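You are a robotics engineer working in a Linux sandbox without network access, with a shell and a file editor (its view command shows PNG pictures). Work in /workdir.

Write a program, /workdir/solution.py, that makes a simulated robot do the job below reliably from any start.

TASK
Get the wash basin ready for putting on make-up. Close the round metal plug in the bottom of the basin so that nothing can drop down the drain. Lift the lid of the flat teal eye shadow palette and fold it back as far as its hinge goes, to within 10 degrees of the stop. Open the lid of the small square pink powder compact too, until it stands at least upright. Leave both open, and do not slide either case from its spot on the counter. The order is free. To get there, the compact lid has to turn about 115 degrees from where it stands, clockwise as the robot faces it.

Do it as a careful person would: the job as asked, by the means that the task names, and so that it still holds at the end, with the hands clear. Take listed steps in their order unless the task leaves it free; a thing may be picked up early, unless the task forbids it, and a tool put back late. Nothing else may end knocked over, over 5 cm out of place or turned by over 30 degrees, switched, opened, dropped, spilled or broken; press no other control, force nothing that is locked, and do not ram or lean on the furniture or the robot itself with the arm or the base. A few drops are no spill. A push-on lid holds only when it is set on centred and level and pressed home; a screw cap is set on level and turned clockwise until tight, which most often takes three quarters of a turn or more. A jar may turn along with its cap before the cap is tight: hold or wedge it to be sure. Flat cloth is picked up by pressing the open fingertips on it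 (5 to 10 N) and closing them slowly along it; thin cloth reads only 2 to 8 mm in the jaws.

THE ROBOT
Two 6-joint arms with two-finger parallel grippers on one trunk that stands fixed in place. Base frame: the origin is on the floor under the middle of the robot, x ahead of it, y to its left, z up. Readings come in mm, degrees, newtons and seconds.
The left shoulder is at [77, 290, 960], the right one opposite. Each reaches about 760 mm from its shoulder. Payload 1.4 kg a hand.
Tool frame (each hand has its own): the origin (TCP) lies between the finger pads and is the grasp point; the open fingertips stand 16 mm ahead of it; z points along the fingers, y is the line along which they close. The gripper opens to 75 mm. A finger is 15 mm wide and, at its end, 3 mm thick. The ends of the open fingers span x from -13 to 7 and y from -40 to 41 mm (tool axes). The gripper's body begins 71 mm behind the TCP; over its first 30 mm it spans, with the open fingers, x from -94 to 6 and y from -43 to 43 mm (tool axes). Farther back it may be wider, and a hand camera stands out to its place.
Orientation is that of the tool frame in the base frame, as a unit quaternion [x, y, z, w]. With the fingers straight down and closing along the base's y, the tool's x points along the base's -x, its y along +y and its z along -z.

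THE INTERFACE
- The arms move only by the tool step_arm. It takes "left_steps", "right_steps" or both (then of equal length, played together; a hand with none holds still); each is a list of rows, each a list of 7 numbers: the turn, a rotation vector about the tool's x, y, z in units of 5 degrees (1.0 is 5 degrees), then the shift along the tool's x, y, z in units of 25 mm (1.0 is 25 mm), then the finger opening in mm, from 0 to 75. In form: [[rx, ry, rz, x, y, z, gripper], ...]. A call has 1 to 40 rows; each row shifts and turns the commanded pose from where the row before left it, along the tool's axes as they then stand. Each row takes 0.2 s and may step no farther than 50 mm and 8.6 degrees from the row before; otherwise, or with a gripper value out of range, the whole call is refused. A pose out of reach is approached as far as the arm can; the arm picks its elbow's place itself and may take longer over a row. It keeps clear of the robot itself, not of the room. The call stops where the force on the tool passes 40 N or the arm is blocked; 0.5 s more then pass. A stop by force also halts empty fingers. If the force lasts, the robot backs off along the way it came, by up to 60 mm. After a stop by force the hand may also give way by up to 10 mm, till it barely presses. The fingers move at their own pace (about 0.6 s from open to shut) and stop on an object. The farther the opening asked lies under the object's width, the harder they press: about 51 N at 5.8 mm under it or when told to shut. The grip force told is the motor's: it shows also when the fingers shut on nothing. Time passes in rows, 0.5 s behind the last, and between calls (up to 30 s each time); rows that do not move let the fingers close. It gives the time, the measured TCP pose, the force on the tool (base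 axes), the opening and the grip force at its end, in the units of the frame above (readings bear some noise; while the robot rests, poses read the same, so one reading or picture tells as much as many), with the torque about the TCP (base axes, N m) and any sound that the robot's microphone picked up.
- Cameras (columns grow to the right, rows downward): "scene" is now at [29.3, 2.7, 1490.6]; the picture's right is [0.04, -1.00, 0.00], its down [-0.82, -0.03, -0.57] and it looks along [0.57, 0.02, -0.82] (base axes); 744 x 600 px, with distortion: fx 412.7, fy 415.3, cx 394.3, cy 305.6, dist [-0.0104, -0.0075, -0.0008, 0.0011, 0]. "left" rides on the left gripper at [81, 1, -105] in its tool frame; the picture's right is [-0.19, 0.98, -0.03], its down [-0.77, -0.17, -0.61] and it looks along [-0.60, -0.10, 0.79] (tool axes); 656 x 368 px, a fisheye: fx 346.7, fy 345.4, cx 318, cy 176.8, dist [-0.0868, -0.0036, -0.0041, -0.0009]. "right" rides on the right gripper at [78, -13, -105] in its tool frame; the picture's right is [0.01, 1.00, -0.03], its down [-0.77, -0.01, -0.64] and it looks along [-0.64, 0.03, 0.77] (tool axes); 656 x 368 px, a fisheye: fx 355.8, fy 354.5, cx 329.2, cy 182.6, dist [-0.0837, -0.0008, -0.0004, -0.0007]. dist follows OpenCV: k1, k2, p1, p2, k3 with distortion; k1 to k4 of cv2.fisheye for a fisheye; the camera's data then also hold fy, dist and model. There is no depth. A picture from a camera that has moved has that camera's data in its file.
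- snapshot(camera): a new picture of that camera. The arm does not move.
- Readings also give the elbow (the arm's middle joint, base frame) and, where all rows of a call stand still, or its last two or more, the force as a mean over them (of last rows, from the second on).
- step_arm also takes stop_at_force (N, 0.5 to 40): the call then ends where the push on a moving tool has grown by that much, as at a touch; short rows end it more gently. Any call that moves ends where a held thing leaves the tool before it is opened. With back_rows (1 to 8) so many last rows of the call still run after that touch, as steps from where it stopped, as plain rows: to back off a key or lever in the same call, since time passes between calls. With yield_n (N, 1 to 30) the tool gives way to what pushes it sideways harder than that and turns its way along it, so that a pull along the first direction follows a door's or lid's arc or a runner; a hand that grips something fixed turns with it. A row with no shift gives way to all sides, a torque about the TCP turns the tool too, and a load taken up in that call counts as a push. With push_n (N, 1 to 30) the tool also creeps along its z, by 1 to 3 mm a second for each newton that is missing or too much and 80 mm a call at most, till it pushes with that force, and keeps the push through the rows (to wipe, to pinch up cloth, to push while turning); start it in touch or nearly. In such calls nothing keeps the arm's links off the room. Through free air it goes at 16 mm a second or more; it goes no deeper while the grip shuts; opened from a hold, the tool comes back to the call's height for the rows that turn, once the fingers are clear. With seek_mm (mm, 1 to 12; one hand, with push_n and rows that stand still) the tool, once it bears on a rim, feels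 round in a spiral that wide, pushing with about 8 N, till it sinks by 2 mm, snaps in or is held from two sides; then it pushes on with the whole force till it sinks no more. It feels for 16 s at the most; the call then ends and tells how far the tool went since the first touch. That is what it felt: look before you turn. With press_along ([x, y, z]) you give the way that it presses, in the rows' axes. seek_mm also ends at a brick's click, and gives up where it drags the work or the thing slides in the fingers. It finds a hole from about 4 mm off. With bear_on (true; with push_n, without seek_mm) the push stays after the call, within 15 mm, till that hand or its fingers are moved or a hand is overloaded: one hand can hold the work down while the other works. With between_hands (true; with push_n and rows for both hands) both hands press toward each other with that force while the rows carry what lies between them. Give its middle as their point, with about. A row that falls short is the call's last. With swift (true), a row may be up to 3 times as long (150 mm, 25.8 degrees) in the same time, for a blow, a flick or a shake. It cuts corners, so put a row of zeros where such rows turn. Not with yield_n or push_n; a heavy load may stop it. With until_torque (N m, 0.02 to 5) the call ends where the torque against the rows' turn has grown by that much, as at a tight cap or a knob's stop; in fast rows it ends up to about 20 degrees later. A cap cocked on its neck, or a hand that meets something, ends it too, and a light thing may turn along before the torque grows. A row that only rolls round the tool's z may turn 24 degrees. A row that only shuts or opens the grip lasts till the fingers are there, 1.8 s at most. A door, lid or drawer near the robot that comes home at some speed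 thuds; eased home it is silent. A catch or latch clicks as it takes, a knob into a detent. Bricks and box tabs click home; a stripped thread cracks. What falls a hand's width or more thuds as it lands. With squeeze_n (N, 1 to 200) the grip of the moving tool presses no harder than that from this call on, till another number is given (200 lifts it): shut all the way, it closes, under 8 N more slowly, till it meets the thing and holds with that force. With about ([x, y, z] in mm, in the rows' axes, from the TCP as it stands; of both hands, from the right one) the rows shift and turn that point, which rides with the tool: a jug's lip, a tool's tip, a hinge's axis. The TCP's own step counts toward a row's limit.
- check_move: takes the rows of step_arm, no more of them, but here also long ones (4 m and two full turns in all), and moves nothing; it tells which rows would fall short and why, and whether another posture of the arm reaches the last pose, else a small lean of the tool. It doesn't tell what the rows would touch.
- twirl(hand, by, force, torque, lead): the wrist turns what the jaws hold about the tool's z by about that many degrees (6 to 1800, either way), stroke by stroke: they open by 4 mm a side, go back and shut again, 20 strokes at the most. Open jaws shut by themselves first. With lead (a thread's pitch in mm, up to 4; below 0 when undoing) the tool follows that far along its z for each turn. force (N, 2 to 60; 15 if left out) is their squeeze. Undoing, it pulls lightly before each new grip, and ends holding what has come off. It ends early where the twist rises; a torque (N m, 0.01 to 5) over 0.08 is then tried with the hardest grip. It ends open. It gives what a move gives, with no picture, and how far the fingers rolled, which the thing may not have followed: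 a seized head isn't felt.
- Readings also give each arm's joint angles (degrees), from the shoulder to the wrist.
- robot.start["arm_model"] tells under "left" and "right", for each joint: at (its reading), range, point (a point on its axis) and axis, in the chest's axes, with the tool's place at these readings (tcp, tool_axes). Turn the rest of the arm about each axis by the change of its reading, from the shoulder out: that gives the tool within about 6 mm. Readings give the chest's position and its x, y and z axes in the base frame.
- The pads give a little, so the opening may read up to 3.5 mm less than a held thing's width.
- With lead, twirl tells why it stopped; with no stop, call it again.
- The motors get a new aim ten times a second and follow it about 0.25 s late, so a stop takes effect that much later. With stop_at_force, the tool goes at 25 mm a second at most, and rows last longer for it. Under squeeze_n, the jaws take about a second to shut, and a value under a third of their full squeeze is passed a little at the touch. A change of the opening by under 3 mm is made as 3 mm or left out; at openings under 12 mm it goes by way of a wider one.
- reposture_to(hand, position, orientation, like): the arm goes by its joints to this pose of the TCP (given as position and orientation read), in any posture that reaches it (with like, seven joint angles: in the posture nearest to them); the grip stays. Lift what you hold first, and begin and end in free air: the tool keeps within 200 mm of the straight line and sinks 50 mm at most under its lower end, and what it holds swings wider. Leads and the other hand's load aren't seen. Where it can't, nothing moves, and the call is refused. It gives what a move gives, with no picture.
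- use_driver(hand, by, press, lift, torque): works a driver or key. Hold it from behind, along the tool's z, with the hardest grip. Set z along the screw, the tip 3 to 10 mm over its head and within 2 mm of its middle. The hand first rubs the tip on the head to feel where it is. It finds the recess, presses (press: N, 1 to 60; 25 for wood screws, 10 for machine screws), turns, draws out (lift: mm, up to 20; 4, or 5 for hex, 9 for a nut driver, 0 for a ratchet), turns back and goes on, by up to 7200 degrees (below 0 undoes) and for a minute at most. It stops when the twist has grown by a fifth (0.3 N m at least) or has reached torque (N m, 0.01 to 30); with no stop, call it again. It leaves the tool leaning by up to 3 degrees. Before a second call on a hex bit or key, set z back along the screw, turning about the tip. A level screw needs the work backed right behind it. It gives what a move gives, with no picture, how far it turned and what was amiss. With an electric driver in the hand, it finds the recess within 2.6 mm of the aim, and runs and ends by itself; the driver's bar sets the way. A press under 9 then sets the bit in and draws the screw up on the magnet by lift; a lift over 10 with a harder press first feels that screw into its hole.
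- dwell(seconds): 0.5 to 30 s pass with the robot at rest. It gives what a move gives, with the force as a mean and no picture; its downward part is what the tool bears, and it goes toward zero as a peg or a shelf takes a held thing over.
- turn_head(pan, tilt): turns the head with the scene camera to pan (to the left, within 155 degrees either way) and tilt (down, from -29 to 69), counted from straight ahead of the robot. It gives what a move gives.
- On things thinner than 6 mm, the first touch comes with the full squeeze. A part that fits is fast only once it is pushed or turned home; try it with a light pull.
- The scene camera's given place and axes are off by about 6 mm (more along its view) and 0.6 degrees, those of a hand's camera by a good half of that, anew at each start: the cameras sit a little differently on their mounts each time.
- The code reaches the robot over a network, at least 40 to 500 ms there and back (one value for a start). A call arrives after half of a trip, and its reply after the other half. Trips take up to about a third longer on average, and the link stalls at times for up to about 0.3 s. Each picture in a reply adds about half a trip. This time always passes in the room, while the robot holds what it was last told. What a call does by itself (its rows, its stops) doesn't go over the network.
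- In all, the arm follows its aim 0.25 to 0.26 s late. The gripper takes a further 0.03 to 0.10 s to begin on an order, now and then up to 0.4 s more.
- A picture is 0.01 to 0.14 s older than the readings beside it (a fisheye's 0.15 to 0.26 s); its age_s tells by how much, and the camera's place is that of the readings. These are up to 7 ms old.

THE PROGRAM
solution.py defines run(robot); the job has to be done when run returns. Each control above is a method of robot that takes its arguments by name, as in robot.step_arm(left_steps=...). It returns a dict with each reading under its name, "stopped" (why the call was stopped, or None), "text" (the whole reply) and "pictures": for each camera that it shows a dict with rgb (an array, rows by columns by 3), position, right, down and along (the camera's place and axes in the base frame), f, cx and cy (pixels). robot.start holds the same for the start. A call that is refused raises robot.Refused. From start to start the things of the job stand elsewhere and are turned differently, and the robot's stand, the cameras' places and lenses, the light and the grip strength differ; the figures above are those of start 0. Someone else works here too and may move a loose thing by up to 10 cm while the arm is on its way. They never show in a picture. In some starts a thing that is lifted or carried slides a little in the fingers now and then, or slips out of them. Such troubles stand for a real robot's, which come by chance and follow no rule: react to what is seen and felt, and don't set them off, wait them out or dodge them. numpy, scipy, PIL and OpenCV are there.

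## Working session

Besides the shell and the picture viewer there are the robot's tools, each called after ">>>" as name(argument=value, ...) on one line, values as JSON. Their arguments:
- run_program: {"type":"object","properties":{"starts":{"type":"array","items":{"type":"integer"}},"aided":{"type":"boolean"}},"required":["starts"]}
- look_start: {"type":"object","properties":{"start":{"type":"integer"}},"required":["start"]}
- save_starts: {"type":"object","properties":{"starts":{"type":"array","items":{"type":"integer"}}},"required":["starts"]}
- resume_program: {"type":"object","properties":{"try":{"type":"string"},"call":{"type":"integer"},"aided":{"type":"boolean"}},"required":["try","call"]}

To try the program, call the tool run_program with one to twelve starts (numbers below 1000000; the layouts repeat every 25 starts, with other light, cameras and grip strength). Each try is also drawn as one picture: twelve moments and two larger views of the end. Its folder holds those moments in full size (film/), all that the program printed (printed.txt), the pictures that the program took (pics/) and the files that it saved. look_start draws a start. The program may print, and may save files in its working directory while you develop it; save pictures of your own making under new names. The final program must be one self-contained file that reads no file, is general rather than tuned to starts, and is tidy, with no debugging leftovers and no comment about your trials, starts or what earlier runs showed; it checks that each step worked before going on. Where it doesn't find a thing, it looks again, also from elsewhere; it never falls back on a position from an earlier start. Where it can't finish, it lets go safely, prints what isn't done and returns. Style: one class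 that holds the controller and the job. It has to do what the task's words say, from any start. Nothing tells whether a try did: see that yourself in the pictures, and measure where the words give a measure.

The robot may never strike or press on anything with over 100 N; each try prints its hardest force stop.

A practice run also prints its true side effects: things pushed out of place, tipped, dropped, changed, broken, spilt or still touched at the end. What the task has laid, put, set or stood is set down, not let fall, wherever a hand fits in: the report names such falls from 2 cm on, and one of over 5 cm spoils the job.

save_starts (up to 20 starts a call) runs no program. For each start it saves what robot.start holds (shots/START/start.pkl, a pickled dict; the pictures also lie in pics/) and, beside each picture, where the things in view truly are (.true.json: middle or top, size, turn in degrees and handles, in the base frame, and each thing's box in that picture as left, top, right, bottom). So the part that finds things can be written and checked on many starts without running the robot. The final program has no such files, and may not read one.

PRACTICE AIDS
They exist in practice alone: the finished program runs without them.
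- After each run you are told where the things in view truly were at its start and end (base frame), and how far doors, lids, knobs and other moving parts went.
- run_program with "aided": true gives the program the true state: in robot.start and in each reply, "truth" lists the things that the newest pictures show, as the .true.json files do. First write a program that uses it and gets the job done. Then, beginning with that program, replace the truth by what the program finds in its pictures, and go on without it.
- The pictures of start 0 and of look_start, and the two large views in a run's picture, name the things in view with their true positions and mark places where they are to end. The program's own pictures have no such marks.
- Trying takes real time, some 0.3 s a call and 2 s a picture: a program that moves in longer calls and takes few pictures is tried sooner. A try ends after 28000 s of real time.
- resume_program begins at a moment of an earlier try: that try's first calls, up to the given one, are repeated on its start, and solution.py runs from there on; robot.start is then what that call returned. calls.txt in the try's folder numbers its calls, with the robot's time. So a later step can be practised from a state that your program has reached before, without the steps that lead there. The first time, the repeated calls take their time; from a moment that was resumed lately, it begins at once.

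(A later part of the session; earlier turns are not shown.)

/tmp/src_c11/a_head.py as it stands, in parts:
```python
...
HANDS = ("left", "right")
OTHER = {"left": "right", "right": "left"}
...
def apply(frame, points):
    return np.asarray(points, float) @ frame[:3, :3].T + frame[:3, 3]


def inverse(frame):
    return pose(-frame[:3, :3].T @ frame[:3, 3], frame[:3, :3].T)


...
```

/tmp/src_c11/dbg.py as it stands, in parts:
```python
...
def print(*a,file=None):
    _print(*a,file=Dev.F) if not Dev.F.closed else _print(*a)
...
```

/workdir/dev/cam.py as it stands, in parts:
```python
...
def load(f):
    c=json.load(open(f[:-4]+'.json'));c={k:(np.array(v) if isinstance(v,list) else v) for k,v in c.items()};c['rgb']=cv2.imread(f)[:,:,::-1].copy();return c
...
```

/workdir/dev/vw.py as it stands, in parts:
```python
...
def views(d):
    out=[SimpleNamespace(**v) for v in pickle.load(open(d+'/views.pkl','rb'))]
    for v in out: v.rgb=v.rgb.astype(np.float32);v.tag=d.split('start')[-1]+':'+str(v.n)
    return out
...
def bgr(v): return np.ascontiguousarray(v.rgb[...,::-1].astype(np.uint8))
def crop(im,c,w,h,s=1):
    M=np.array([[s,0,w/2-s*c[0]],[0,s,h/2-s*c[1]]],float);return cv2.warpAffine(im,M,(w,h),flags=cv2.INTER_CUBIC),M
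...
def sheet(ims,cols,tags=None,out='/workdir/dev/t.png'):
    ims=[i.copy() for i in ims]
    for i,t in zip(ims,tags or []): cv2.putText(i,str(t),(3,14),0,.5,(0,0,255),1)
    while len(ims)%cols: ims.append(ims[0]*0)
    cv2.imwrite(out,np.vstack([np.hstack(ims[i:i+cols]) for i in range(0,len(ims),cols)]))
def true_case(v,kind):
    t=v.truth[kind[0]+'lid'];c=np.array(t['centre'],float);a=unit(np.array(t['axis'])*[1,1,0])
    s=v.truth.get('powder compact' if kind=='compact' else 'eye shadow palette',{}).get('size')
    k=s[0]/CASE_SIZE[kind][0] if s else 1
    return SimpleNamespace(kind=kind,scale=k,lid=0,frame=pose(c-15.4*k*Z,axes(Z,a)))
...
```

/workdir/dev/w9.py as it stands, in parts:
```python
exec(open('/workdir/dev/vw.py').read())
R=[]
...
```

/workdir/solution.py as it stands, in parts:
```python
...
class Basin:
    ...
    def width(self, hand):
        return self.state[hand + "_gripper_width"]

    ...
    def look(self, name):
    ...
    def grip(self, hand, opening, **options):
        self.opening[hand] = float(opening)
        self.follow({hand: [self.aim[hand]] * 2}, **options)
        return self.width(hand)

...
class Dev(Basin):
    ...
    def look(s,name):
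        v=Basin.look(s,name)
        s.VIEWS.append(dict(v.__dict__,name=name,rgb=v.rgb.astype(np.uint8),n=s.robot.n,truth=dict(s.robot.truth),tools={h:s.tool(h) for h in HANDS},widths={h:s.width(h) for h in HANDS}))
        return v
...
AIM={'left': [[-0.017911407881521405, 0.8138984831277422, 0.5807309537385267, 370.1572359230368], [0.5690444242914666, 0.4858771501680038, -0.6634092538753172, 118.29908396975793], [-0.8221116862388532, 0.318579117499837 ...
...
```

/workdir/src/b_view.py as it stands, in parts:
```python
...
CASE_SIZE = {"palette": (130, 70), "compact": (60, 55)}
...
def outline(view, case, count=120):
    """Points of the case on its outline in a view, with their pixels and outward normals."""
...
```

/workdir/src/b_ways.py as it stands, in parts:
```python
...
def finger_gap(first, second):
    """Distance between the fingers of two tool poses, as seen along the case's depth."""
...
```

```bash
cd /workdir && cat > dev/w10.py <<'P'
exec(open('/workdir/dev/vw.py').read())
def depths(v,up):
    f=v['fit'];h=v['name'];T=inverse(f['frame'])@v['tools'][h];w=v['widths'][h]/2
    P=apply(T,[[x,s*w,16] for s in(-1,1) for x in(-5,6)]).reshape(2,2,3);P=P[np.argsort(P[:,0,1])]
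    return (19*f['scale']-P[:,:,2].min(1) if up else P[:,:,2].max(1)),T
R=[]
for d in sum((dirs(a) for a in sys.argv[1:]),[]):
    try: V=[v for v in pickle.load(open(d+'/views.pkl','rb')) if 'fit' in v]
    except: continue
    for a,b in zip(V,V[1:]):
        f=a['fit'];g=f.get('grip');h=a['name'];o=OTHER.get(h)
        if h not in HANDS or not g or g.part!='lid' or a['widths'][o]>74.2 or a['widths'][h]>74.2 or f['lid']>3: continue
        lo=[v for v in V if v['n']<a['n'] and v['name']==o]
        if not lo or not lo[-1]['fit'].get('grip') or lo[-1]['fit']['grip'].part!='base': continue
        dep,T=depths(a,1);bd,B=depths(lo[-1],0);b0=depths(lo[-3],0)[0];t=a['truth'].get('powder compact' if f['kind']=='compact' else 'eye shadow palette',{}).get('size',[0])[0]/CASE_SIZE[f['kind']][0]
        now=[v['truth'][f['kind'][0]+'lid']['now'] for v in V if v['n']>a['n']][:4]
        R.append((f['kind'],bd[0],'%s %3d %s k%.2f %+.3f take %4.1f %4.1f then %4.1f %4.1f xz%4.0f| lid %4.1f %4.1f gap %2.0f | %2.0f %+.1f %s'%(d[-11:].replace('start',''),a['n'],f['kind'][0],f['scale'],(f['scale']-t)*(t>0),*b0,*bd,100*B[2,0],*dep,finger_gap(T,B),now[0],now[-1]-now[0],'SLIP'*int(b['widths'][o]>74.3))))
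for r in sorted(R): print(r[2])
P
python dev/w10.py 070 078 079 083
```

```text
/078_5 113 c k1.03 +0.002 take  7.1  8.0 then  2.2  6.5 xz -49| lid  7.4  9.1 gap 15 | 59 -0.1 
083_44 100 c k0.95 -0.002 take  6.7  7.4 then  5.7  7.1 xz -54| lid  4.3  7.2 gap 10 | 59 +0.1 
083_37 138 c k0.94 -0.014 take  5.0  5.0 then  6.1  5.5 xz -40| lid  5.1  4.5 gap 13 | 60 +0.1 
083_41 166 c k0.99 +0.003 take  7.0 11.1 then  6.3 12.4 xz -53| lid  7.2  9.4 gap  6 | 60 +0.1 
083_37 107 c k0.94 -0.014 take  7.0  6.2 then  6.5  2.7 xz -28| lid  5.7  8.5 gap 10 |  5 +0.0 
083_73 126 c k1.00 -0.018 take  7.5  7.2 then  6.6  5.5 xz -33| lid  5.8  7.7 gap 12 | 60 -0.1 
070_13 196 c k0.97 -0.014 take  9.1  8.2 then  6.9  5.8 xz -54| lid  6.8  9.5 gap 13 | 52 -0.1 
083_41 104 c k0.99 +0.003 take  8.9 10.7 then  7.1 11.6 xz -56| lid  5.0  8.4 gap  7 |  0 -0.0 
070_12 287 c k0.93 -0.016 take  8.8  6.3 then  7.3  3.9 xz -30| lid  6.8  8.2 gap 16 | 60 +0.0 
083_41 135 c k0.99 +0.003 take  5.6 10.0 then  7.4 11.5 xz -52| lid  3.8  6.0 gap 10 |  0 -0.0 
070_14 195 c k0.99 +0.008 take  6.1  5.6 then  7.7  5.6 xz -58| lid  7.2  8.7 gap  8 | 59 +0.1 
070_10 109 c k0.99 +0.012 take  9.0 10.0 then  8.2 10.7 xz -49| lid  6.8  9.3 gap  7 | 56 -0.1 
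/078_4 104 c k0.95 +0.005 take  8.5  7.1 then  8.4  6.9 xz -54| lid  5.5  8.6 gap  8 | 59 +0.1 
/078_3 102 c k1.04 -0.013 take  9.7  7.1 then  8.6  6.4 xz  30| lid  7.5  9.0 gap 15 | 53 +0.1 
070_15 106 c k1.04 +0.005 take  7.2  9.0 then  8.6 10.8 xz -52| lid  7.5  9.7 gap  7 | 59 -0.1 
083_42 112 c k1.04 -0.023 take  9.4  5.1 then  9.2  3.1 xz -36| lid  5.6  7.4 gap 11 |  0 +0.0 SLIP
/070_0 163 c k1.07 +0.003 take  9.9  9.6 then  9.3  9.5 xz -56| lid  7.6  8.7 gap  8 | 60 -0.2 
083_47 112 c k1.02 -0.018 take  9.1  8.4 then  9.6  7.9 xz -33| lid  5.2  9.7 gap  9 | 58 +0.1 
078_18 103 c k0.95 -0.012 take  9.2  6.0 then 10.1  4.2 xz -58| lid  7.1  8.7 gap 11 | 59 +0.0 
083_28 108 c k1.04 -0.009 take 10.6 10.2 then 10.9 11.3 xz -64| lid  4.7 11.4 gap 10 | 59 +0.1 
078_20 110 c k0.92 +0.005 take 11.4  7.6 then 11.6  9.0 xz -56| lid  6.2  9.1 gap  2 | 61 -0.1 
078_11 100 c k0.93 -0.005 take 11.9 10.2 then 12.3 12.5 xz -45| lid  2.0  6.5 gap  7 | 18 -0.6 
083_46 101 c k0.98 -0.003 take 10.5  9.0 then 12.4  8.0 xz -55| lid  5.1  6.6 gap  7 | 62 +0.0 
083_42 550 p k1.05 +0.041 take  4.0  5.1 then  3.3  5.6 xz -57| lid  6.5  7.4 gap 17 | 18 -8.0 
070_13 457 p k1.03 +0.004 take -0.7 -0.1 then  4.4  7.6 xz -53| lid  9.5  7.0 gap 15 | 62 -0.2 
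070_15 305 p k0.97 +0.002 take  4.5  6.4 then  4.5  6.0 xz -30| lid  9.0  7.6 gap 11 | 61 -0.1 
083_46 231 p k1.01 +0.018 take  7.7  9.3 then  5.2  7.9 xz -56| lid  8.6  7.2 gap 14 | 26 -1.8 
070_13 415 p k1.03 +0.004 take  8.5  7.4 then  5.6  7.2 xz -53| lid  9.9  7.7 gap 14 | -0 +0.0 
083_47 273 p k1.05 +0.014 take  7.5  7.3 then  5.7  7.1 xz -56| lid  9.5  7.8 gap 33 | 57 -0.1 
/078_4 337 p k1.07 +0.001 take  7.6  8.5 then  6.2  8.2 xz -52| lid 11.1 10.0 gap 14 | 69 -0.2 
078_18 429 p k1.05 -0.001 take  7.6  5.5 then  6.3  5.0 xz -57| lid 14.5 14.8 gap 28 | 43 -0.2 
083_41 400 p k1.01 +0.002 take  8.3  8.4 then  6.4  8.3 xz -25| lid 11.1  8.2 gap 28 | 24 -8.4 
078_20 437 p k1.05 +0.007 take  7.8  7.4 then  6.5  6.8 xz -28| lid  9.5  6.9 gap  8 | 63 -0.2 
083_46 418 p k1.01 +0.018 take  2.9  4.0 then  6.8  6.8 xz -59| lid  8.6  6.8 gap 12 | 29 -3.2 
/079_5 253 p k1.04 +0.015 take  8.1  8.9 then  7.3  8.0 xz -51| lid  8.9  6.8 gap 16 | 55 -1.4 
083_28 327 p k1.02 +0.012 take  8.8  8.2 then  7.4  6.7 xz -55| lid 10.7  7.7 gap 13 | 58 -0.1 
070_10 405 p k0.98 +0.000 take  2.0 -2.4 then  7.5  7.1 xz -53| lid  9.6  4.8 gap 14 | 61 -0.3 
/070_0 313 p k0.99 +0.002 take 10.1  7.6 then  7.5  5.7 xz -29| lid  9.1  6.4 gap 27 | 54 -0.2 
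/079_3 170 p k1.02 +0.008 take  8.8  6.8 then  7.8  7.4 xz -55| lid 11.3  8.7 gap 11 | 55 +0.0 
/079_3 544 p k1.02 +0.008 take  8.5  9.5 then  7.8  9.3 xz -54| lid 10.0  7.2 gap 12 | 55 -0.1 
/078_5 408 p k1.04 +0.020 take  8.9  8.8 then  7.8  8.1 xz -51| lid  9.1  6.9 gap 15 |  0 +0.0 
070_14 331 p k0.93 +0.004 take  8.7  8.1 then  8.1  7.3 xz -29| lid  9.6  7.6 gap  7 | 60 -0.1 
/079_3 915 p k1.01 +0.004 take  8.8  8.7 then  8.2  7.6 xz -53| lid  8.0  6.4 gap 14 | 55 -0.2 
/078_5 473 p k1.04 +0.020 take  3.3  2.4 then  8.4  7.4 xz -51| lid 11.2  7.8 gap 13 | 56 -1.5 
083_44 243 p k1.03 +0.004 take  9.7  8.3 then  8.8  8.1 xz -57| lid 10.8  9.1 gap 10 | 54 -0.2 
070_12 448 p k1.02 +0.000 take  9.0  7.4 then  8.9  6.8 xz -30| lid  8.7  7.7 gap 22 | 68 +0.1 
083_37 277 p k1.01 -0.001 take  9.0  8.5 then  8.9  7.8 xz -30| lid  8.5  7.4 gap 21 | 65 +0.1 
/078_3 359 p k1.02 +0.012 take  9.8  8.7 then  9.2  7.4 xz -56| lid 11.0  9.9 gap 11 | 52 -0.1 
078_11 356 p k0.97 +0.006 take  9.4  8.9 then  9.3  9.4 xz -56| lid  7.4  5.8 gap 12 | 53 -0.2 
070_10 362 p k0.98 +0.000 take 13.0 10.8 then 12.9  8.6 xz -52| lid  9.8  7.6 gap 10 |  3 +0.0 
```

```bash
cd /workdir && cat > dev/zoom.py <<'P'
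exec(open('/workdir/dev/vw.py').read())
ims=[];tags=[]
for a in sys.argv[1:]:
    r,ns=a.split(':');V=[v for v in views(dirs(r)[-1]) if str(v.n) in ns.split(',')]
    for v in V:
        c=SimpleNamespace(**getattr(v,'fit',getattr(v,'guess',None)));P=outline(v,c)[1];s=min(4,330/np.ptp(P,axis=0).max())
        im=crop(bgr(v),(P.min(0)+P.max(0))/2,500,400,s)[0];ims.append(np.uint8(255*(im/255.)**.6));tags.append(v.tag)
sheet(ims,min(3,len(ims)),tags)
P
python dev/zoom.py 083_start46:240,247,279 083_start41:416,423,372
```

```text
(no output)
```

View /workdir/dev/t.png

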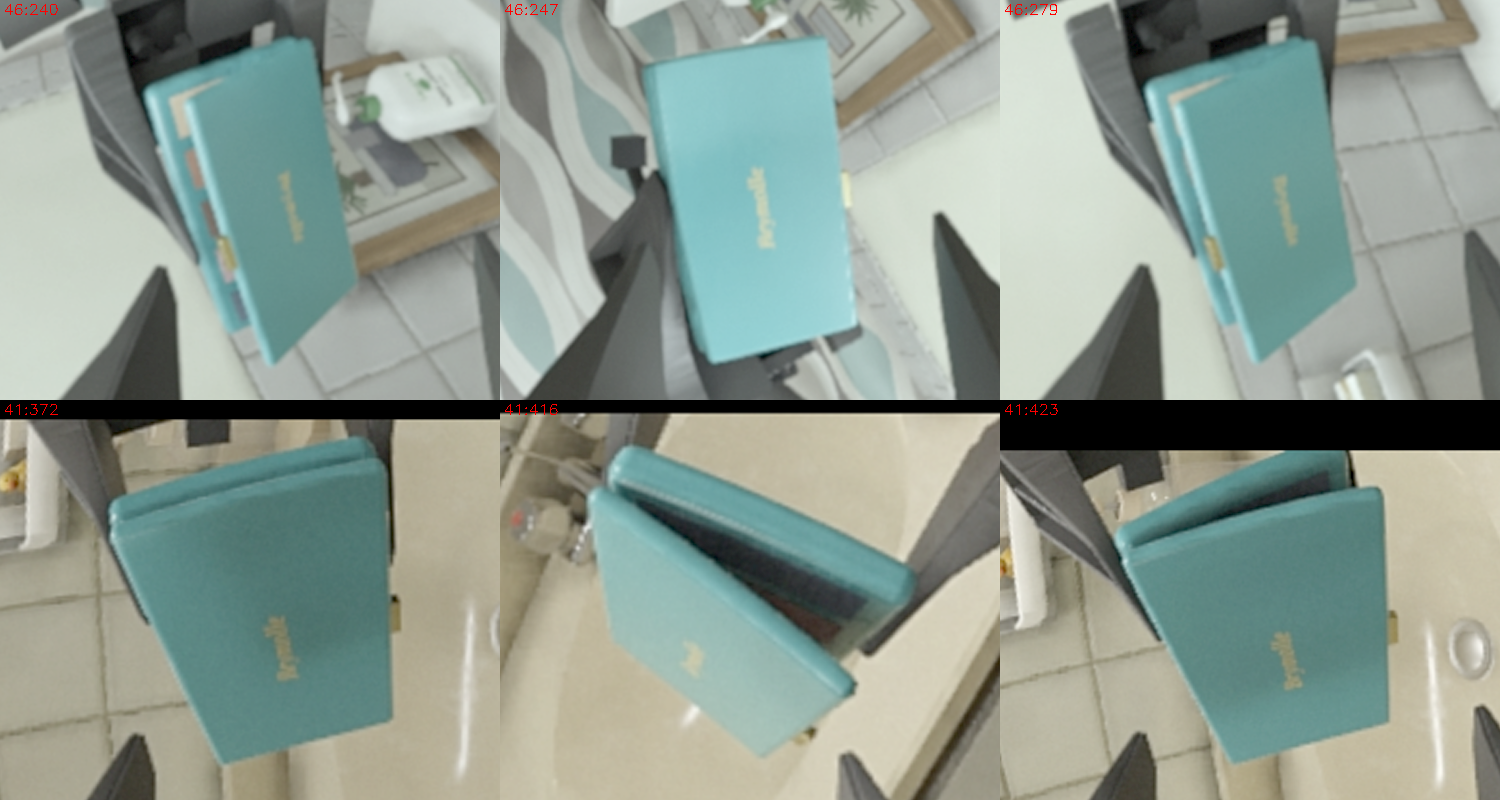

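```bash
cd /workdir && cat > dev/j11.py <<'P'
def job(b):
    h='left';b.aim.update({k:np.array(v) for k,v in AIM.items()});b.opening.update(left=0.,right=0.)
    def see(t):
        b.look(h);T=b.robot.truth['plid'];print(t,b.state['time_s'],T['now'],b.width(h),b.width('right'))
    see('held')
    b.grip('right',0,squeeze_n=6);see('loose')
    b.grip(h,75);see('open')
    b.state.update(b.robot.dwell(seconds=2));see('dwelt')
    for f in (12,20,30,200): b.grip('right',0,squeeze_n=f);see(f)
P
src/mk j11; cat /tmp/aim.txt >> solution.py
```

```text
undefined: {'AIM'} unused: {'time'}
```

>>> resume_program(try="083_start46", call=232, aided=true)

```text
start 46: the program ran to its end; ended at 390 s after 15 calls; force stops 0; side effects: palette tipped; palette was pushed out of place; palette is still touched; palette/lid is still touched; picture: runs/088_start46/film.png
truly, at the start (base frame, mm): basin stopper middle [555.0, 357.0, 699.0], slid to 14.0 (shut 0.0, open 14.0); compact lid middle [491.0, 619.0, 813.0], turned to -0.0 degrees (shut 0.0, open 115.0); compact lid middle [351.0, 160.0, 811.0], turned to -0.0 degrees (shut 0.0, open 115.0); powder compact middle [350.0, 160.0, 802.0], turned 10.0 degrees; tip-out tray middle [358.0, 416.0, 663.0], turned to -0.0 degrees (shut 0.0, open 40.0); eye shadow palette middle [491.0, 618.0, 804.0], turned 122.0 degrees; soap pump middle [660.0, 174.0, 971.0], slid to -0.0 (shut 0.0, open 12.0); fan switch middle [370.0, 707.0, 1192.0], turned to -0.0 degrees (shut 0.0, open 50.0); soap bottle middle [659.0, 166.0, 874.0], turned -125.0 degrees; bathroom light switch middle [318.0, 712.0, 1201.0], turned to 50.0 degrees (shut 0.0, open 50.0); hot basin tap middle [710.0, 369.0, 845.0], turned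 to 0.0 degrees (shut 0.0, open 120.0); cold basin tap middle [700.0, 260.0, 845.0], turned to 0.0 degrees (shut 0.0, open 120.0); drain lift rod middle [722.0, 313.0, 868.0], slid to -0.0 (shut 0.0, open 20.0); small rubber duck middle [700.0, 189.0, 1057.0], turned -126.0 degrees
truly, at the end (base frame, mm): basin stopper middle [555.0, 357.0, 685.0], slid to 0.0 (shut 0.0, open 14.0); compact lid middle [379.0, 121.0, 1047.0], turned to 64.2 degrees (shut 0.0, open 115.0); compact lid middle [343.0, 212.0, 832.0], turned to 115.0 degrees (shut 0.0, open 115.0); eye shadow palette middle [382.0, 80.0, 1030.0], turned 59.0 degrees; powder compact middle [349.0, 171.0, 802.0], turned 9.0 degrees; soap pump middle [660.0, 174.0, 971.0], slid to -0.0 (shut 0.0, open 12.0); bath soap box middle [704.0, 122.0, 1053.0], turned -96.0 degrees; soap bottle middle [659.0, 166.0, 874.0], turned -125.0 degrees; small rubber duck middle [700.0, 189.0, 1057.0], turned -126.0 degrees; toothbrush middle [734.0, 222.0, 1128.0], turned -6.0 degrees; cold basin tap middle [700.0, 260.0, 845.0], turned to 0.0 degrees (shut 0.0, open 120.0); drain lift rod middle [722.0, 313.0, 888.0], slid to 20.0 (shut 0.0, open 20.0)
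truly, parts that move: basin stopper slides from 0 (shut) to 14 (open) mm: 14 at the start, 0 to 14 on the way, 0 at the end; compact lid turns from 0 (shut) to 115 (open) degrees: -0 at the start, -0 to -0 on the way, -0 at the end; compact lid turns from 0 (shut) to 115 (open) degrees: -0 at the start, -0 to -0 on the way, -0 at the end; tip-out tray turns from 0 (shut) to 40 (open) degrees: -0 at the start, -0 to -0 on the way, -0 at the end; soap pump slides from 0 (shut) to 12 (open) mm: -0 at the start, -0 to -0 on the way, -0 at the end; fan switch turns from 0 (shut) to 50 (open) degrees: -0 at the start, -0 to -0 on the way, -0 at the end; bathroom light switch turns from 0 (shut) to 50 (open) degrees: 50 at the start, 50 to 50 on the way, 50 at the end; hot basin tap turns from 0 (shut) to 120 (open) degrees: 0 at the start, 0 to 0 on the way, 0 at the end
```

```bash
cd /workdir && cat runs/088*/track.txt
```

```text
held 380.2 63.2 68.6 68.9
loose 381.4 64.2 68.6 69.6
open 382.7 64.2 74.9 69.6
dwelt 385.5 64.2 74.9 69.6
12 386.7 64.2 74.9 69.6
20 387.8 64.2 74.9 69.3
30 389.0 64.2 74.9 68.9
200 390.2 64.2 74.9 68.9
```

```bash
cd /workdir && wc -l src/*.py && cat src/a_head.py src/b_ways.py
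```

```text
  137 src/a_head.py
  374 src/b_view.py
  147 src/b_ways.py
  252 src/c_robot.py
   94 src/d_job.py
   87 src/dbg.py
  276 src/e_case.py
   54 src/f_plug.py
  198 src/g_run.py
 1619 total
"""Closes the basin's plug and opens the eye shadow palette and the powder compact.

Lengths are in mm, angles in degrees, poses are 4 x 4 matrices. A case's frame lies in the middle
of its underside: x along the hinge, y toward the tab, z up.
"""
from functools import cache
from itertools import accumulate, product
from types import SimpleNamespace

import cv2
import numpy as np
from scipy.optimize import least_squares
from scipy.spatial.transform import Rotation

X, Y, Z = np.eye(3)
ORIGIN = np.zeros(3)
HANDS = ("left", "right")
OTHER = {"left": "right", "right": "left"}
MIRROR = {"left": -1, "right": 1}
JOINT_RANGE = np.array([[-148, 173], [-88, 118], [2, 175], [-88, 88], [2, 178], [-118, 118]], float)
STRAIGHT_ELBOW = 13.8
JOINT_PLAY = np.array([0.17, 0.75, 0.18, 0.1, 0.06, 0.15])  # half the dead band that friction makes
JOINT_STIFFNESS = np.array([80, 80, 80, 10, 10, 10]) * 1000.0  # N mm per radian
MOST_LEAD = np.array([1.8, 2.6, 3, 2.8, 2, 2])
PARKED = np.array([12, -32, 97, 10, 70, 0.0])
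TIP, EYE = np.array([0, 0, 16.0]), np.array([85, 0, -108.0])
# Spheres (x, y, z, radius) round the gripper's body, the wrist and the camera, in the tool frame.
HAND_SPHERES = np.array([[x, y, z, 14] for x, z in ((-76, -72), (-8, -48), (-16, -76)) for y in (-46, 46)]
                        + [[-44, 0, -122, 32], [-44, 0, -166, 42], [42, 0, -112, 16], [*EYE, 22]], float)
FINGER_SPHERES = np.array([[x, y, z, r] for x, z, r in ((-3, 2, 14), (-22, -32, 24)) for y in (-38, 38)], float)
SHUT_FINGERS = np.array([[x, y * (3 + back / 10), 16 - back]
                         for back in range(0, 40, 2) for x in (6, -5 - 0.92 * back) for y in (-1, 1)])
FINGER_SHAPE = np.array([[6, 0, 16], [-5, 0, 16], [-85, 0, -71], [6, 0, -71.0]])


def unit(v):
    return np.asarray(v, float) / np.linalg.norm(v, axis=-1, keepdims=True)


def pose(position=ORIGIN, rotation=np.eye(3)):
    result = np.eye(4)
    result[:3, :3], result[:3, 3] = rotation, position
    return result


def turn(axis, degrees, about=ORIGIN):
    rotation = Rotation.from_rotvec(unit(axis) * np.radians(degrees)).as_matrix()
    return pose(about - rotation @ about, rotation)


def axes(z, x):
    """Rotation with this z axis and an x axis as near as can be to the one given."""
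    z = unit(z)
    x = unit(x - z * (x @ z))
    return np.column_stack([x, np.cross(z, x), z])


def apply(frame, points):
    return np.asarray(points, float) @ frame[:3, :3].T + frame[:3, 3]


def inverse(frame):
    return pose(-frame[:3, :3].T @ frame[:3, 3], frame[:3, :3].T)


def twist(frame):
    """The rotation vector of a pose, in degrees."""
    return np.degrees(Rotation.from_matrix(frame[:3, :3]).as_rotvec())


def nudge(x, about=ORIGIN):
    """Pose that turns by the rotation vector x[3:6] about a point and shifts by x[:3]."""
    rotation = Rotation.from_rotvec(np.radians(x[3:6])).as_matrix()
    return pose(x[:3] + about - rotation @ about, rotation)


def spin(index, radians):
    """Rotation about the x, y or z axis."""
    c, s = np.cos(radians), np.sin(radians)
    i, j = (index + 1) % 3, (index + 2) % 3
    result = np.eye(3)
    result[i, i], result[j, j], result[j, i], result[i, j] = c, c, s, -s
    return result


def from_box(points, low, high):
    return np.linalg.norm(np.maximum(0, np.maximum(np.subtract(low, points), points - high)), axis=-1)


def sphere_gap(first, second):
    return (np.linalg.norm(first[0][:, None] - second[0], axis=-1) - first[1][:, None] - second[1]).min()


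WRIST_TO_TOOL = pose([166.3, 0, -44], spin(1, np.pi / 2))


def shoulder(hand):
    return np.array([60, -300 * MIRROR[hand], 960.0])


def chain(hand, joints):
    """Forward kinematics: the tool's pose, and a point on and the axis of each joint."""
    s, q = MIRROR[hand], np.radians(joints)
    links = (([0, 0, 0], 2, s, 0), ([20, 0, 0], 1, 1, 0), ([0, 0, 264], 1, 1, np.pi / 2),
             ([245, 0, 60], 1, 1, 0), ([74, 0, 0], 2, -s, np.pi / 2), ([0, 0, 0], 0, s, 0))
    point, rotation, points, directions = shoulder(hand), np.eye(3), [], []
    for angle, (offset, index, sign, zero) in zip(q, links):
        point = point + rotation @ offset
        points.append(point)
        directions.append(sign * rotation[:, index])
        rotation = rotation @ spin(index, sign * (angle - zero))
    return pose(point, rotation) @ WRIST_TO_TOOL, np.array(points), np.array(directions)


def joints_for(hand, tool):
    """Inverse kinematics; the farther a pose lies out of reach, the more the elbow comes out overstretched."""
    s, wrist = MIRROR[hand], tool @ inverse(WRIST_TO_TOOL)
    w = wrist[:3, 3] - shoulder(hand)
    yaw = np.arctan2(w[1], w[0])
    local = spin(2, -yaw) @ wrist[:3, :3]
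    pitch, swing = np.arctan2(-local[2, 0], local[0, 0]), np.arcsin(np.clip(local[1, 0], -1, 1))
    rest = (spin(1, pitch) @ spin(2, swing)).T @ local
    out, up = np.hypot(w[0], w[1]) - 20 - 74 * np.cos(pitch), w[2] + 74 * np.sin(pitch)
    upper, fore = 264, np.hypot(245, 60)
    cosine = (out ** 2 + up ** 2 - upper ** 2 - fore ** 2) / (2 * upper * fore)
    bend = np.arccos(max(cosine, -1)) if cosine < 1 else -min(np.arccosh(cosine), 1.5)
    lift = np.arctan2(out, up) - np.arctan2(fore * np.sin(bend), upper + fore * np.cos(bend))
    elbow = bend + np.arctan2(60, 245)
    return np.degrees([s * yaw, lift, elbow, pitch - lift - elbow + np.pi / 2, np.pi / 2 - s * swing,
                       s * np.arctan2(rest[2, 1], rest[1, 1])])


def jacobian(hand, joints, point):
    """Motion of a tool point (mm per radian) and turn of the tool, for each joint."""
    tool, points, directions = chain(hand, joints)
    return np.vstack([np.cross(directions, apply(tool, point) - points).T, directions.T])



NEARLY_SHUT, AJAR, TIPPED = 18, 60, 4
TIGHT = 73.2  # from this span on, the open jaws go over a case only when they are square to it
DRAG_RADIUS = 46  # how far from the palette's middle the counter's friction acts
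OPEN_ENOUGH = {"palette": 108, "compact": 94}


def case_spheres(case):
    """Spheres (x, y, z, radius) that cover a case."""
    width, depth = CASE_SIZE[case.kind]
    base = np.array(list(product(np.linspace(12 - width / 2, width / 2 - 12, 4), (12 - depth / 2, depth / 2 - 12), [10]))) * case.scale
    return np.c_[apply(case.frame, np.vstack([base, apply(lid_swing(case, case.lid), base)])), np.full(16, 18)]


def finger_gap(first, second):
    """Distance between the fingers of two tool poses, as seen along the case's depth."""
    if abs(first[:3, 1] @ second[:3, 1]) < 0.5:
        return np.inf
    shapes = [apply(tool, FINGER_SHAPE)[:, [0, 2]] for tool in (first, second)]
    normals = unit(np.vstack([np.roll(shape, 1, 0) - shape for shape in shapes])) @ [[0, 1], [-1, 0]]
    a, b = (shape @ normals.T for shape in shapes)
    return np.maximum(a.min(0) - b.max(0), b.min(0) - a.max(0)).max()


def edge_grip(case, x, lean, side, depth, up=1, roll=0, across=Y):
    """A pinch on two opposite edges of the shut case, from above (up = 1) or from below.

    With a roll above 0 the rear finger reaches deeper; depth is that of the other one. Where the
    jaws barely fit, the way brings the deeper finger to its edge first.
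    """
    length = CASE_SIZE[case.kind] @ across[:2]
    span = length + TAB_LENGTH * (up > 0 and abs(x) < 5) * across[1]
    spare, along, lead = 75 - span * case.scale, np.cross(across, Z), -1 if roll < 0 else 1
    full, edge = depth + span * np.sin(np.radians(abs(roll))), case.scale * (length / 2 if lead > 0 else span - length / 2)

    def stage(sunk, gap, tilt):
        tip = x * along - lead * (edge + gap) * across + (LID_TOP * case.scale * (up > 0) - up * sunk) * Z
        return turn(along, up * tilt, tip) @ astride(tip + 37.5 * lead * across, lean, side, up, across)

    way = [stage(-14, spare / 2, roll), stage(full, spare / 2, roll)]
    if spare < 12:
        way[:1] = [stage(-10, 6, 11 * lead), stage(8, 6, 11 * lead), stage(8, -1.5, 11 * lead), stage(max(full, 10), -1.5, roll)]
    if span * case.scale > TIGHT:
        way[3:] = [stage(3.5 + 1.3 * tilt, -2.5, tilt * lead) for tilt in (6, 3.5, 1.5)] + [stage(6, -1.5, 0), stage(min(full, 9), 0, 0)]
    tab = apply(inverse(way[-1]), list(product((-7.5, 7.5), [0], (13, 17))))[:, [0, 2]].tolist()
    grazes = span == length and max(cv2.pointPolygonTest(np.float32(FINGER_SHAPE[:, [0, 2]]), p, True) for p in tab) > -4
    part = lid_swing(case, case.lid * (up > 0))
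    return SimpleNamespace(way=part @ way, frame=part @ way[-1], later=[], normal=up * part[:3, 2], rise=25, span=span,
                           opening=75, part="lid" if up > 0 else "base", lid=case.lid,
                           cost=0.1 * abs(lean) + 0.15 * abs(x) + 100 * grazes * across[1])


def face_grip(case, x, lean, side, lid):
    """A pinch on both faces of the lid when it stands at this angle."""
    front = CASE_SIZE[case.kind][1] * case.scale / 2
    edge = lid_swing(case, lid) @ pose([x, front, (HINGE_HEIGHT + LID_TOP) * case.scale / 2], spin(0, -np.pi / 2))
    way = [edge @ astride(-0.7 * front * Z, lean, side) @ pose(back * unit(EYE - TIP)) for back in (25, 0)]
    return SimpleNamespace(way=way, frame=way[-1], later=[], normal=edge[:3, 2], rise=-10, span=LID_TOP - HINGE_HEIGHT,
                           opening=40, part="faces", lid=lid, place=(x, lean, side), cost=0.1 * abs(lean) + 0.3 * abs(x))


def clamped(held, swing):
    """A case in the tool's frame with its lid flat between the jaws, and the changes still open to it."""
    lid = lid_swing(held, held.lid)
    normal = (held.frame @ lid)[:3, 2]
    frame = nudge(np.r_[ORIGIN, np.degrees(np.cross(normal, Y) * np.sign(normal[1]))]) @ held.frame
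    frame[1, 3] -= apply(frame @ lid, Z * (HINGE_HEIGHT + LID_TOP) * held.scale / 2)[1]

    def about(axis, point):
        return np.r_[np.radians(np.cross(axis, Z * BASE_TOP - point)), axis]

    pinch, spread = inverse(frame)[:3, 3], np.zeros((7, 7))
    spread[:3, :3] = lid[:3, :3] * [3, 3, 0.7]
    spread[:6, 3:6] = np.transpose([about(axis, pinch) for axis in (lid[:3, :3] * [0.5, 0.5, 2]).T])
    spread[:, 6] = np.r_[about(-swing * X, hinge(held)), swing]
    return changed(held, frame=frame), spread


def standing(case, stance, droop):
    """The motion that stands the case's lid at an angle to the counter, the base hanging down to its front edge."""
    front = Y * CASE_SIZE[case.kind][1] * case.scale / 2
    return turn(X, -droop, front) @ lid_swing(case, stance + droop - case.lid)


def in_gap(case, place, stance, radius, angle):
    """The tool with its fingers at an angle to the base and their tips between base and lid, as counted from the hinge."""
    rotation = face_grip(case, *place, stance).frame[:3, :3]
    return pose(apply(lid_swing(case, angle), hinge(case) + [place[0], radius, 0]), rotation) @ pose(-TIP)


def lid_spread(case, place, stance):
    """Shut fingertips that come down on the base. As they part, one turns the lid back and the other keeps the base down."""
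    depth = CASE_SIZE[case.kind][1] * case.scale
    end, slant = np.radians([STOP + 2 if case.kind == "palette" else STOP - 3, stance])
    sides = np.cos([end - slant, slant]) / np.sin(end)
    span = min(80, (depth - 9) / sides.max())
    out, apart = span * sides[0], spin(0, slant)[:, 2]
    way = [in_gap(case, place, stance, *at) for at in ((depth + 18, case.lid / 2), (out + 12, min(25, case.lid / 2)), (out, 0))]
    frame = way[2] = pose(3 * apart + (1.5 + 5.5 * abs(way[2][2, 0])) * Z) @ way[2]
    return SimpleNamespace(way=way, frame=frame, later=[pose((span - 6) / 2 * apart) @ frame], stroke=(span - 6) * apart,
                           normal=Z, rise=15, opening=0, span=0, part="none",
                           cost=0.4 * abs(place[0]) + 0.1 * abs(place[1]) + 0.7 * abs(stance - 56))


def lid_push(case, place, stance):
    """Shut fingertips that push the lid back near its edge, while its own weight keeps the base down."""
    lever = CASE_SIZE[case.kind][1] * case.scale - 14
    frame, *later = (in_gap(case, place, stance + (STOP - angle) / 4, lever, angle) for angle in np.linspace(case.lid - 13, STOP + 2, 7))
    return SimpleNamespace(way=[in_gap(case, place, stance + (STOP + 13 - case.lid) / 4, lever + 32, case.lid / 2), frame],
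                           frame=frame, later=later, stroke=None, normal=Z, rise=15, opening=0, span=0, part="none",
                           cost=0.8 * abs(place[0]) + 0.1 * abs(place[1]) + 0.2 * stance + 120)


def rim_pushes(case, degrees):
    """Pushes on the sides of a shut case that turn it by an angle, each about the pivot that friction gives it."""
    half = np.r_[CASE_SIZE[case.kind], 0] * case.scale / 2
    for (normal, share, rub), side in product(((Y, 0.8, 0), (Y, 0.55, 0.3), (Y, 0.3, 0.3), (X, 0.55, 0.85)), (1, -1)):
        outward, along = side * normal, np.sign(degrees) * side * np.cross(Z, normal)
        point, force = half * (outward + share * along) + LID_TOP * case.scale * Z, rub * along - outward
        pivot = np.cross(Z, force) * DRAG_RADIUS ** 2 / np.cross(point, force)[2]
        yield SimpleNamespace(point=point, outward=outward, pivot=pivot, degrees=degrees, motion=turn(Z, degrees, pivot))


def side_push(rotation, depth, point, outward, motions):
    """Shut fingertips that come down beside a point of the lid's rim and follow it through the case's motions."""
    fingers = SHUT_FINGERS @ rotation.T
    lowest = fingers[fingers[:, 2].argmin()]
    low = fingers[fingers[:, 2] < lowest[2] + depth - 1]
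    touch = low[(low @ outward).argmin()]
    frame = pose(point - [*touch[:2], lowest[2] + depth], rotation)
    before, slant = pose((2 + depth / 3) * outward) @ frame, np.degrees(np.arccos(rotation[2] @ unit(EYE - TIP)))
    return SimpleNamespace(way=[pose((depth + 12) * Z) @ before, before], frame=before, normal=Z, rise=20, opening=0, span=0,
                           part="none", later=[pose(apply(motion, point) - point) @ frame for motion in motions],
                           cost=0.3 * (lowest - touch) @ outward + 12 - depth + 0.05 * slant + 3 * max(0, slant - 72))


def stand_off(case, grip):
    """The pose before a grip's way in from which the camera sees the whole case, the fingers well clear of it."""
    start = grip.way[0]
    shifts = np.array(list(product(range(-60, 161, 10), [0], range(-160, 1, 10))), float)
    shifts = shifts[shifts @ start[:3, :3].T @ grip.normal >= grip.rise]
    points = apply(inverse(start), case_spheres(changed(case, frame=np.eye(4)))[:, :3]) - shifts[:, None]
    bearings = np.degrees(np.arctan2(EYE[0] - points[..., 0], points[..., 2] - EYE[2]))
    hidden = np.maximum(0, np.abs(bearings - 38) - 18).mean(1)
    near = np.maximum(0, 65 - np.linalg.norm((points - TIP)[..., ::2], axis=-1).min(1))
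    return start @ pose(shifts[np.argmin(40 * hidden + 10 * near + np.linalg.norm(shifts, axis=1))])
```

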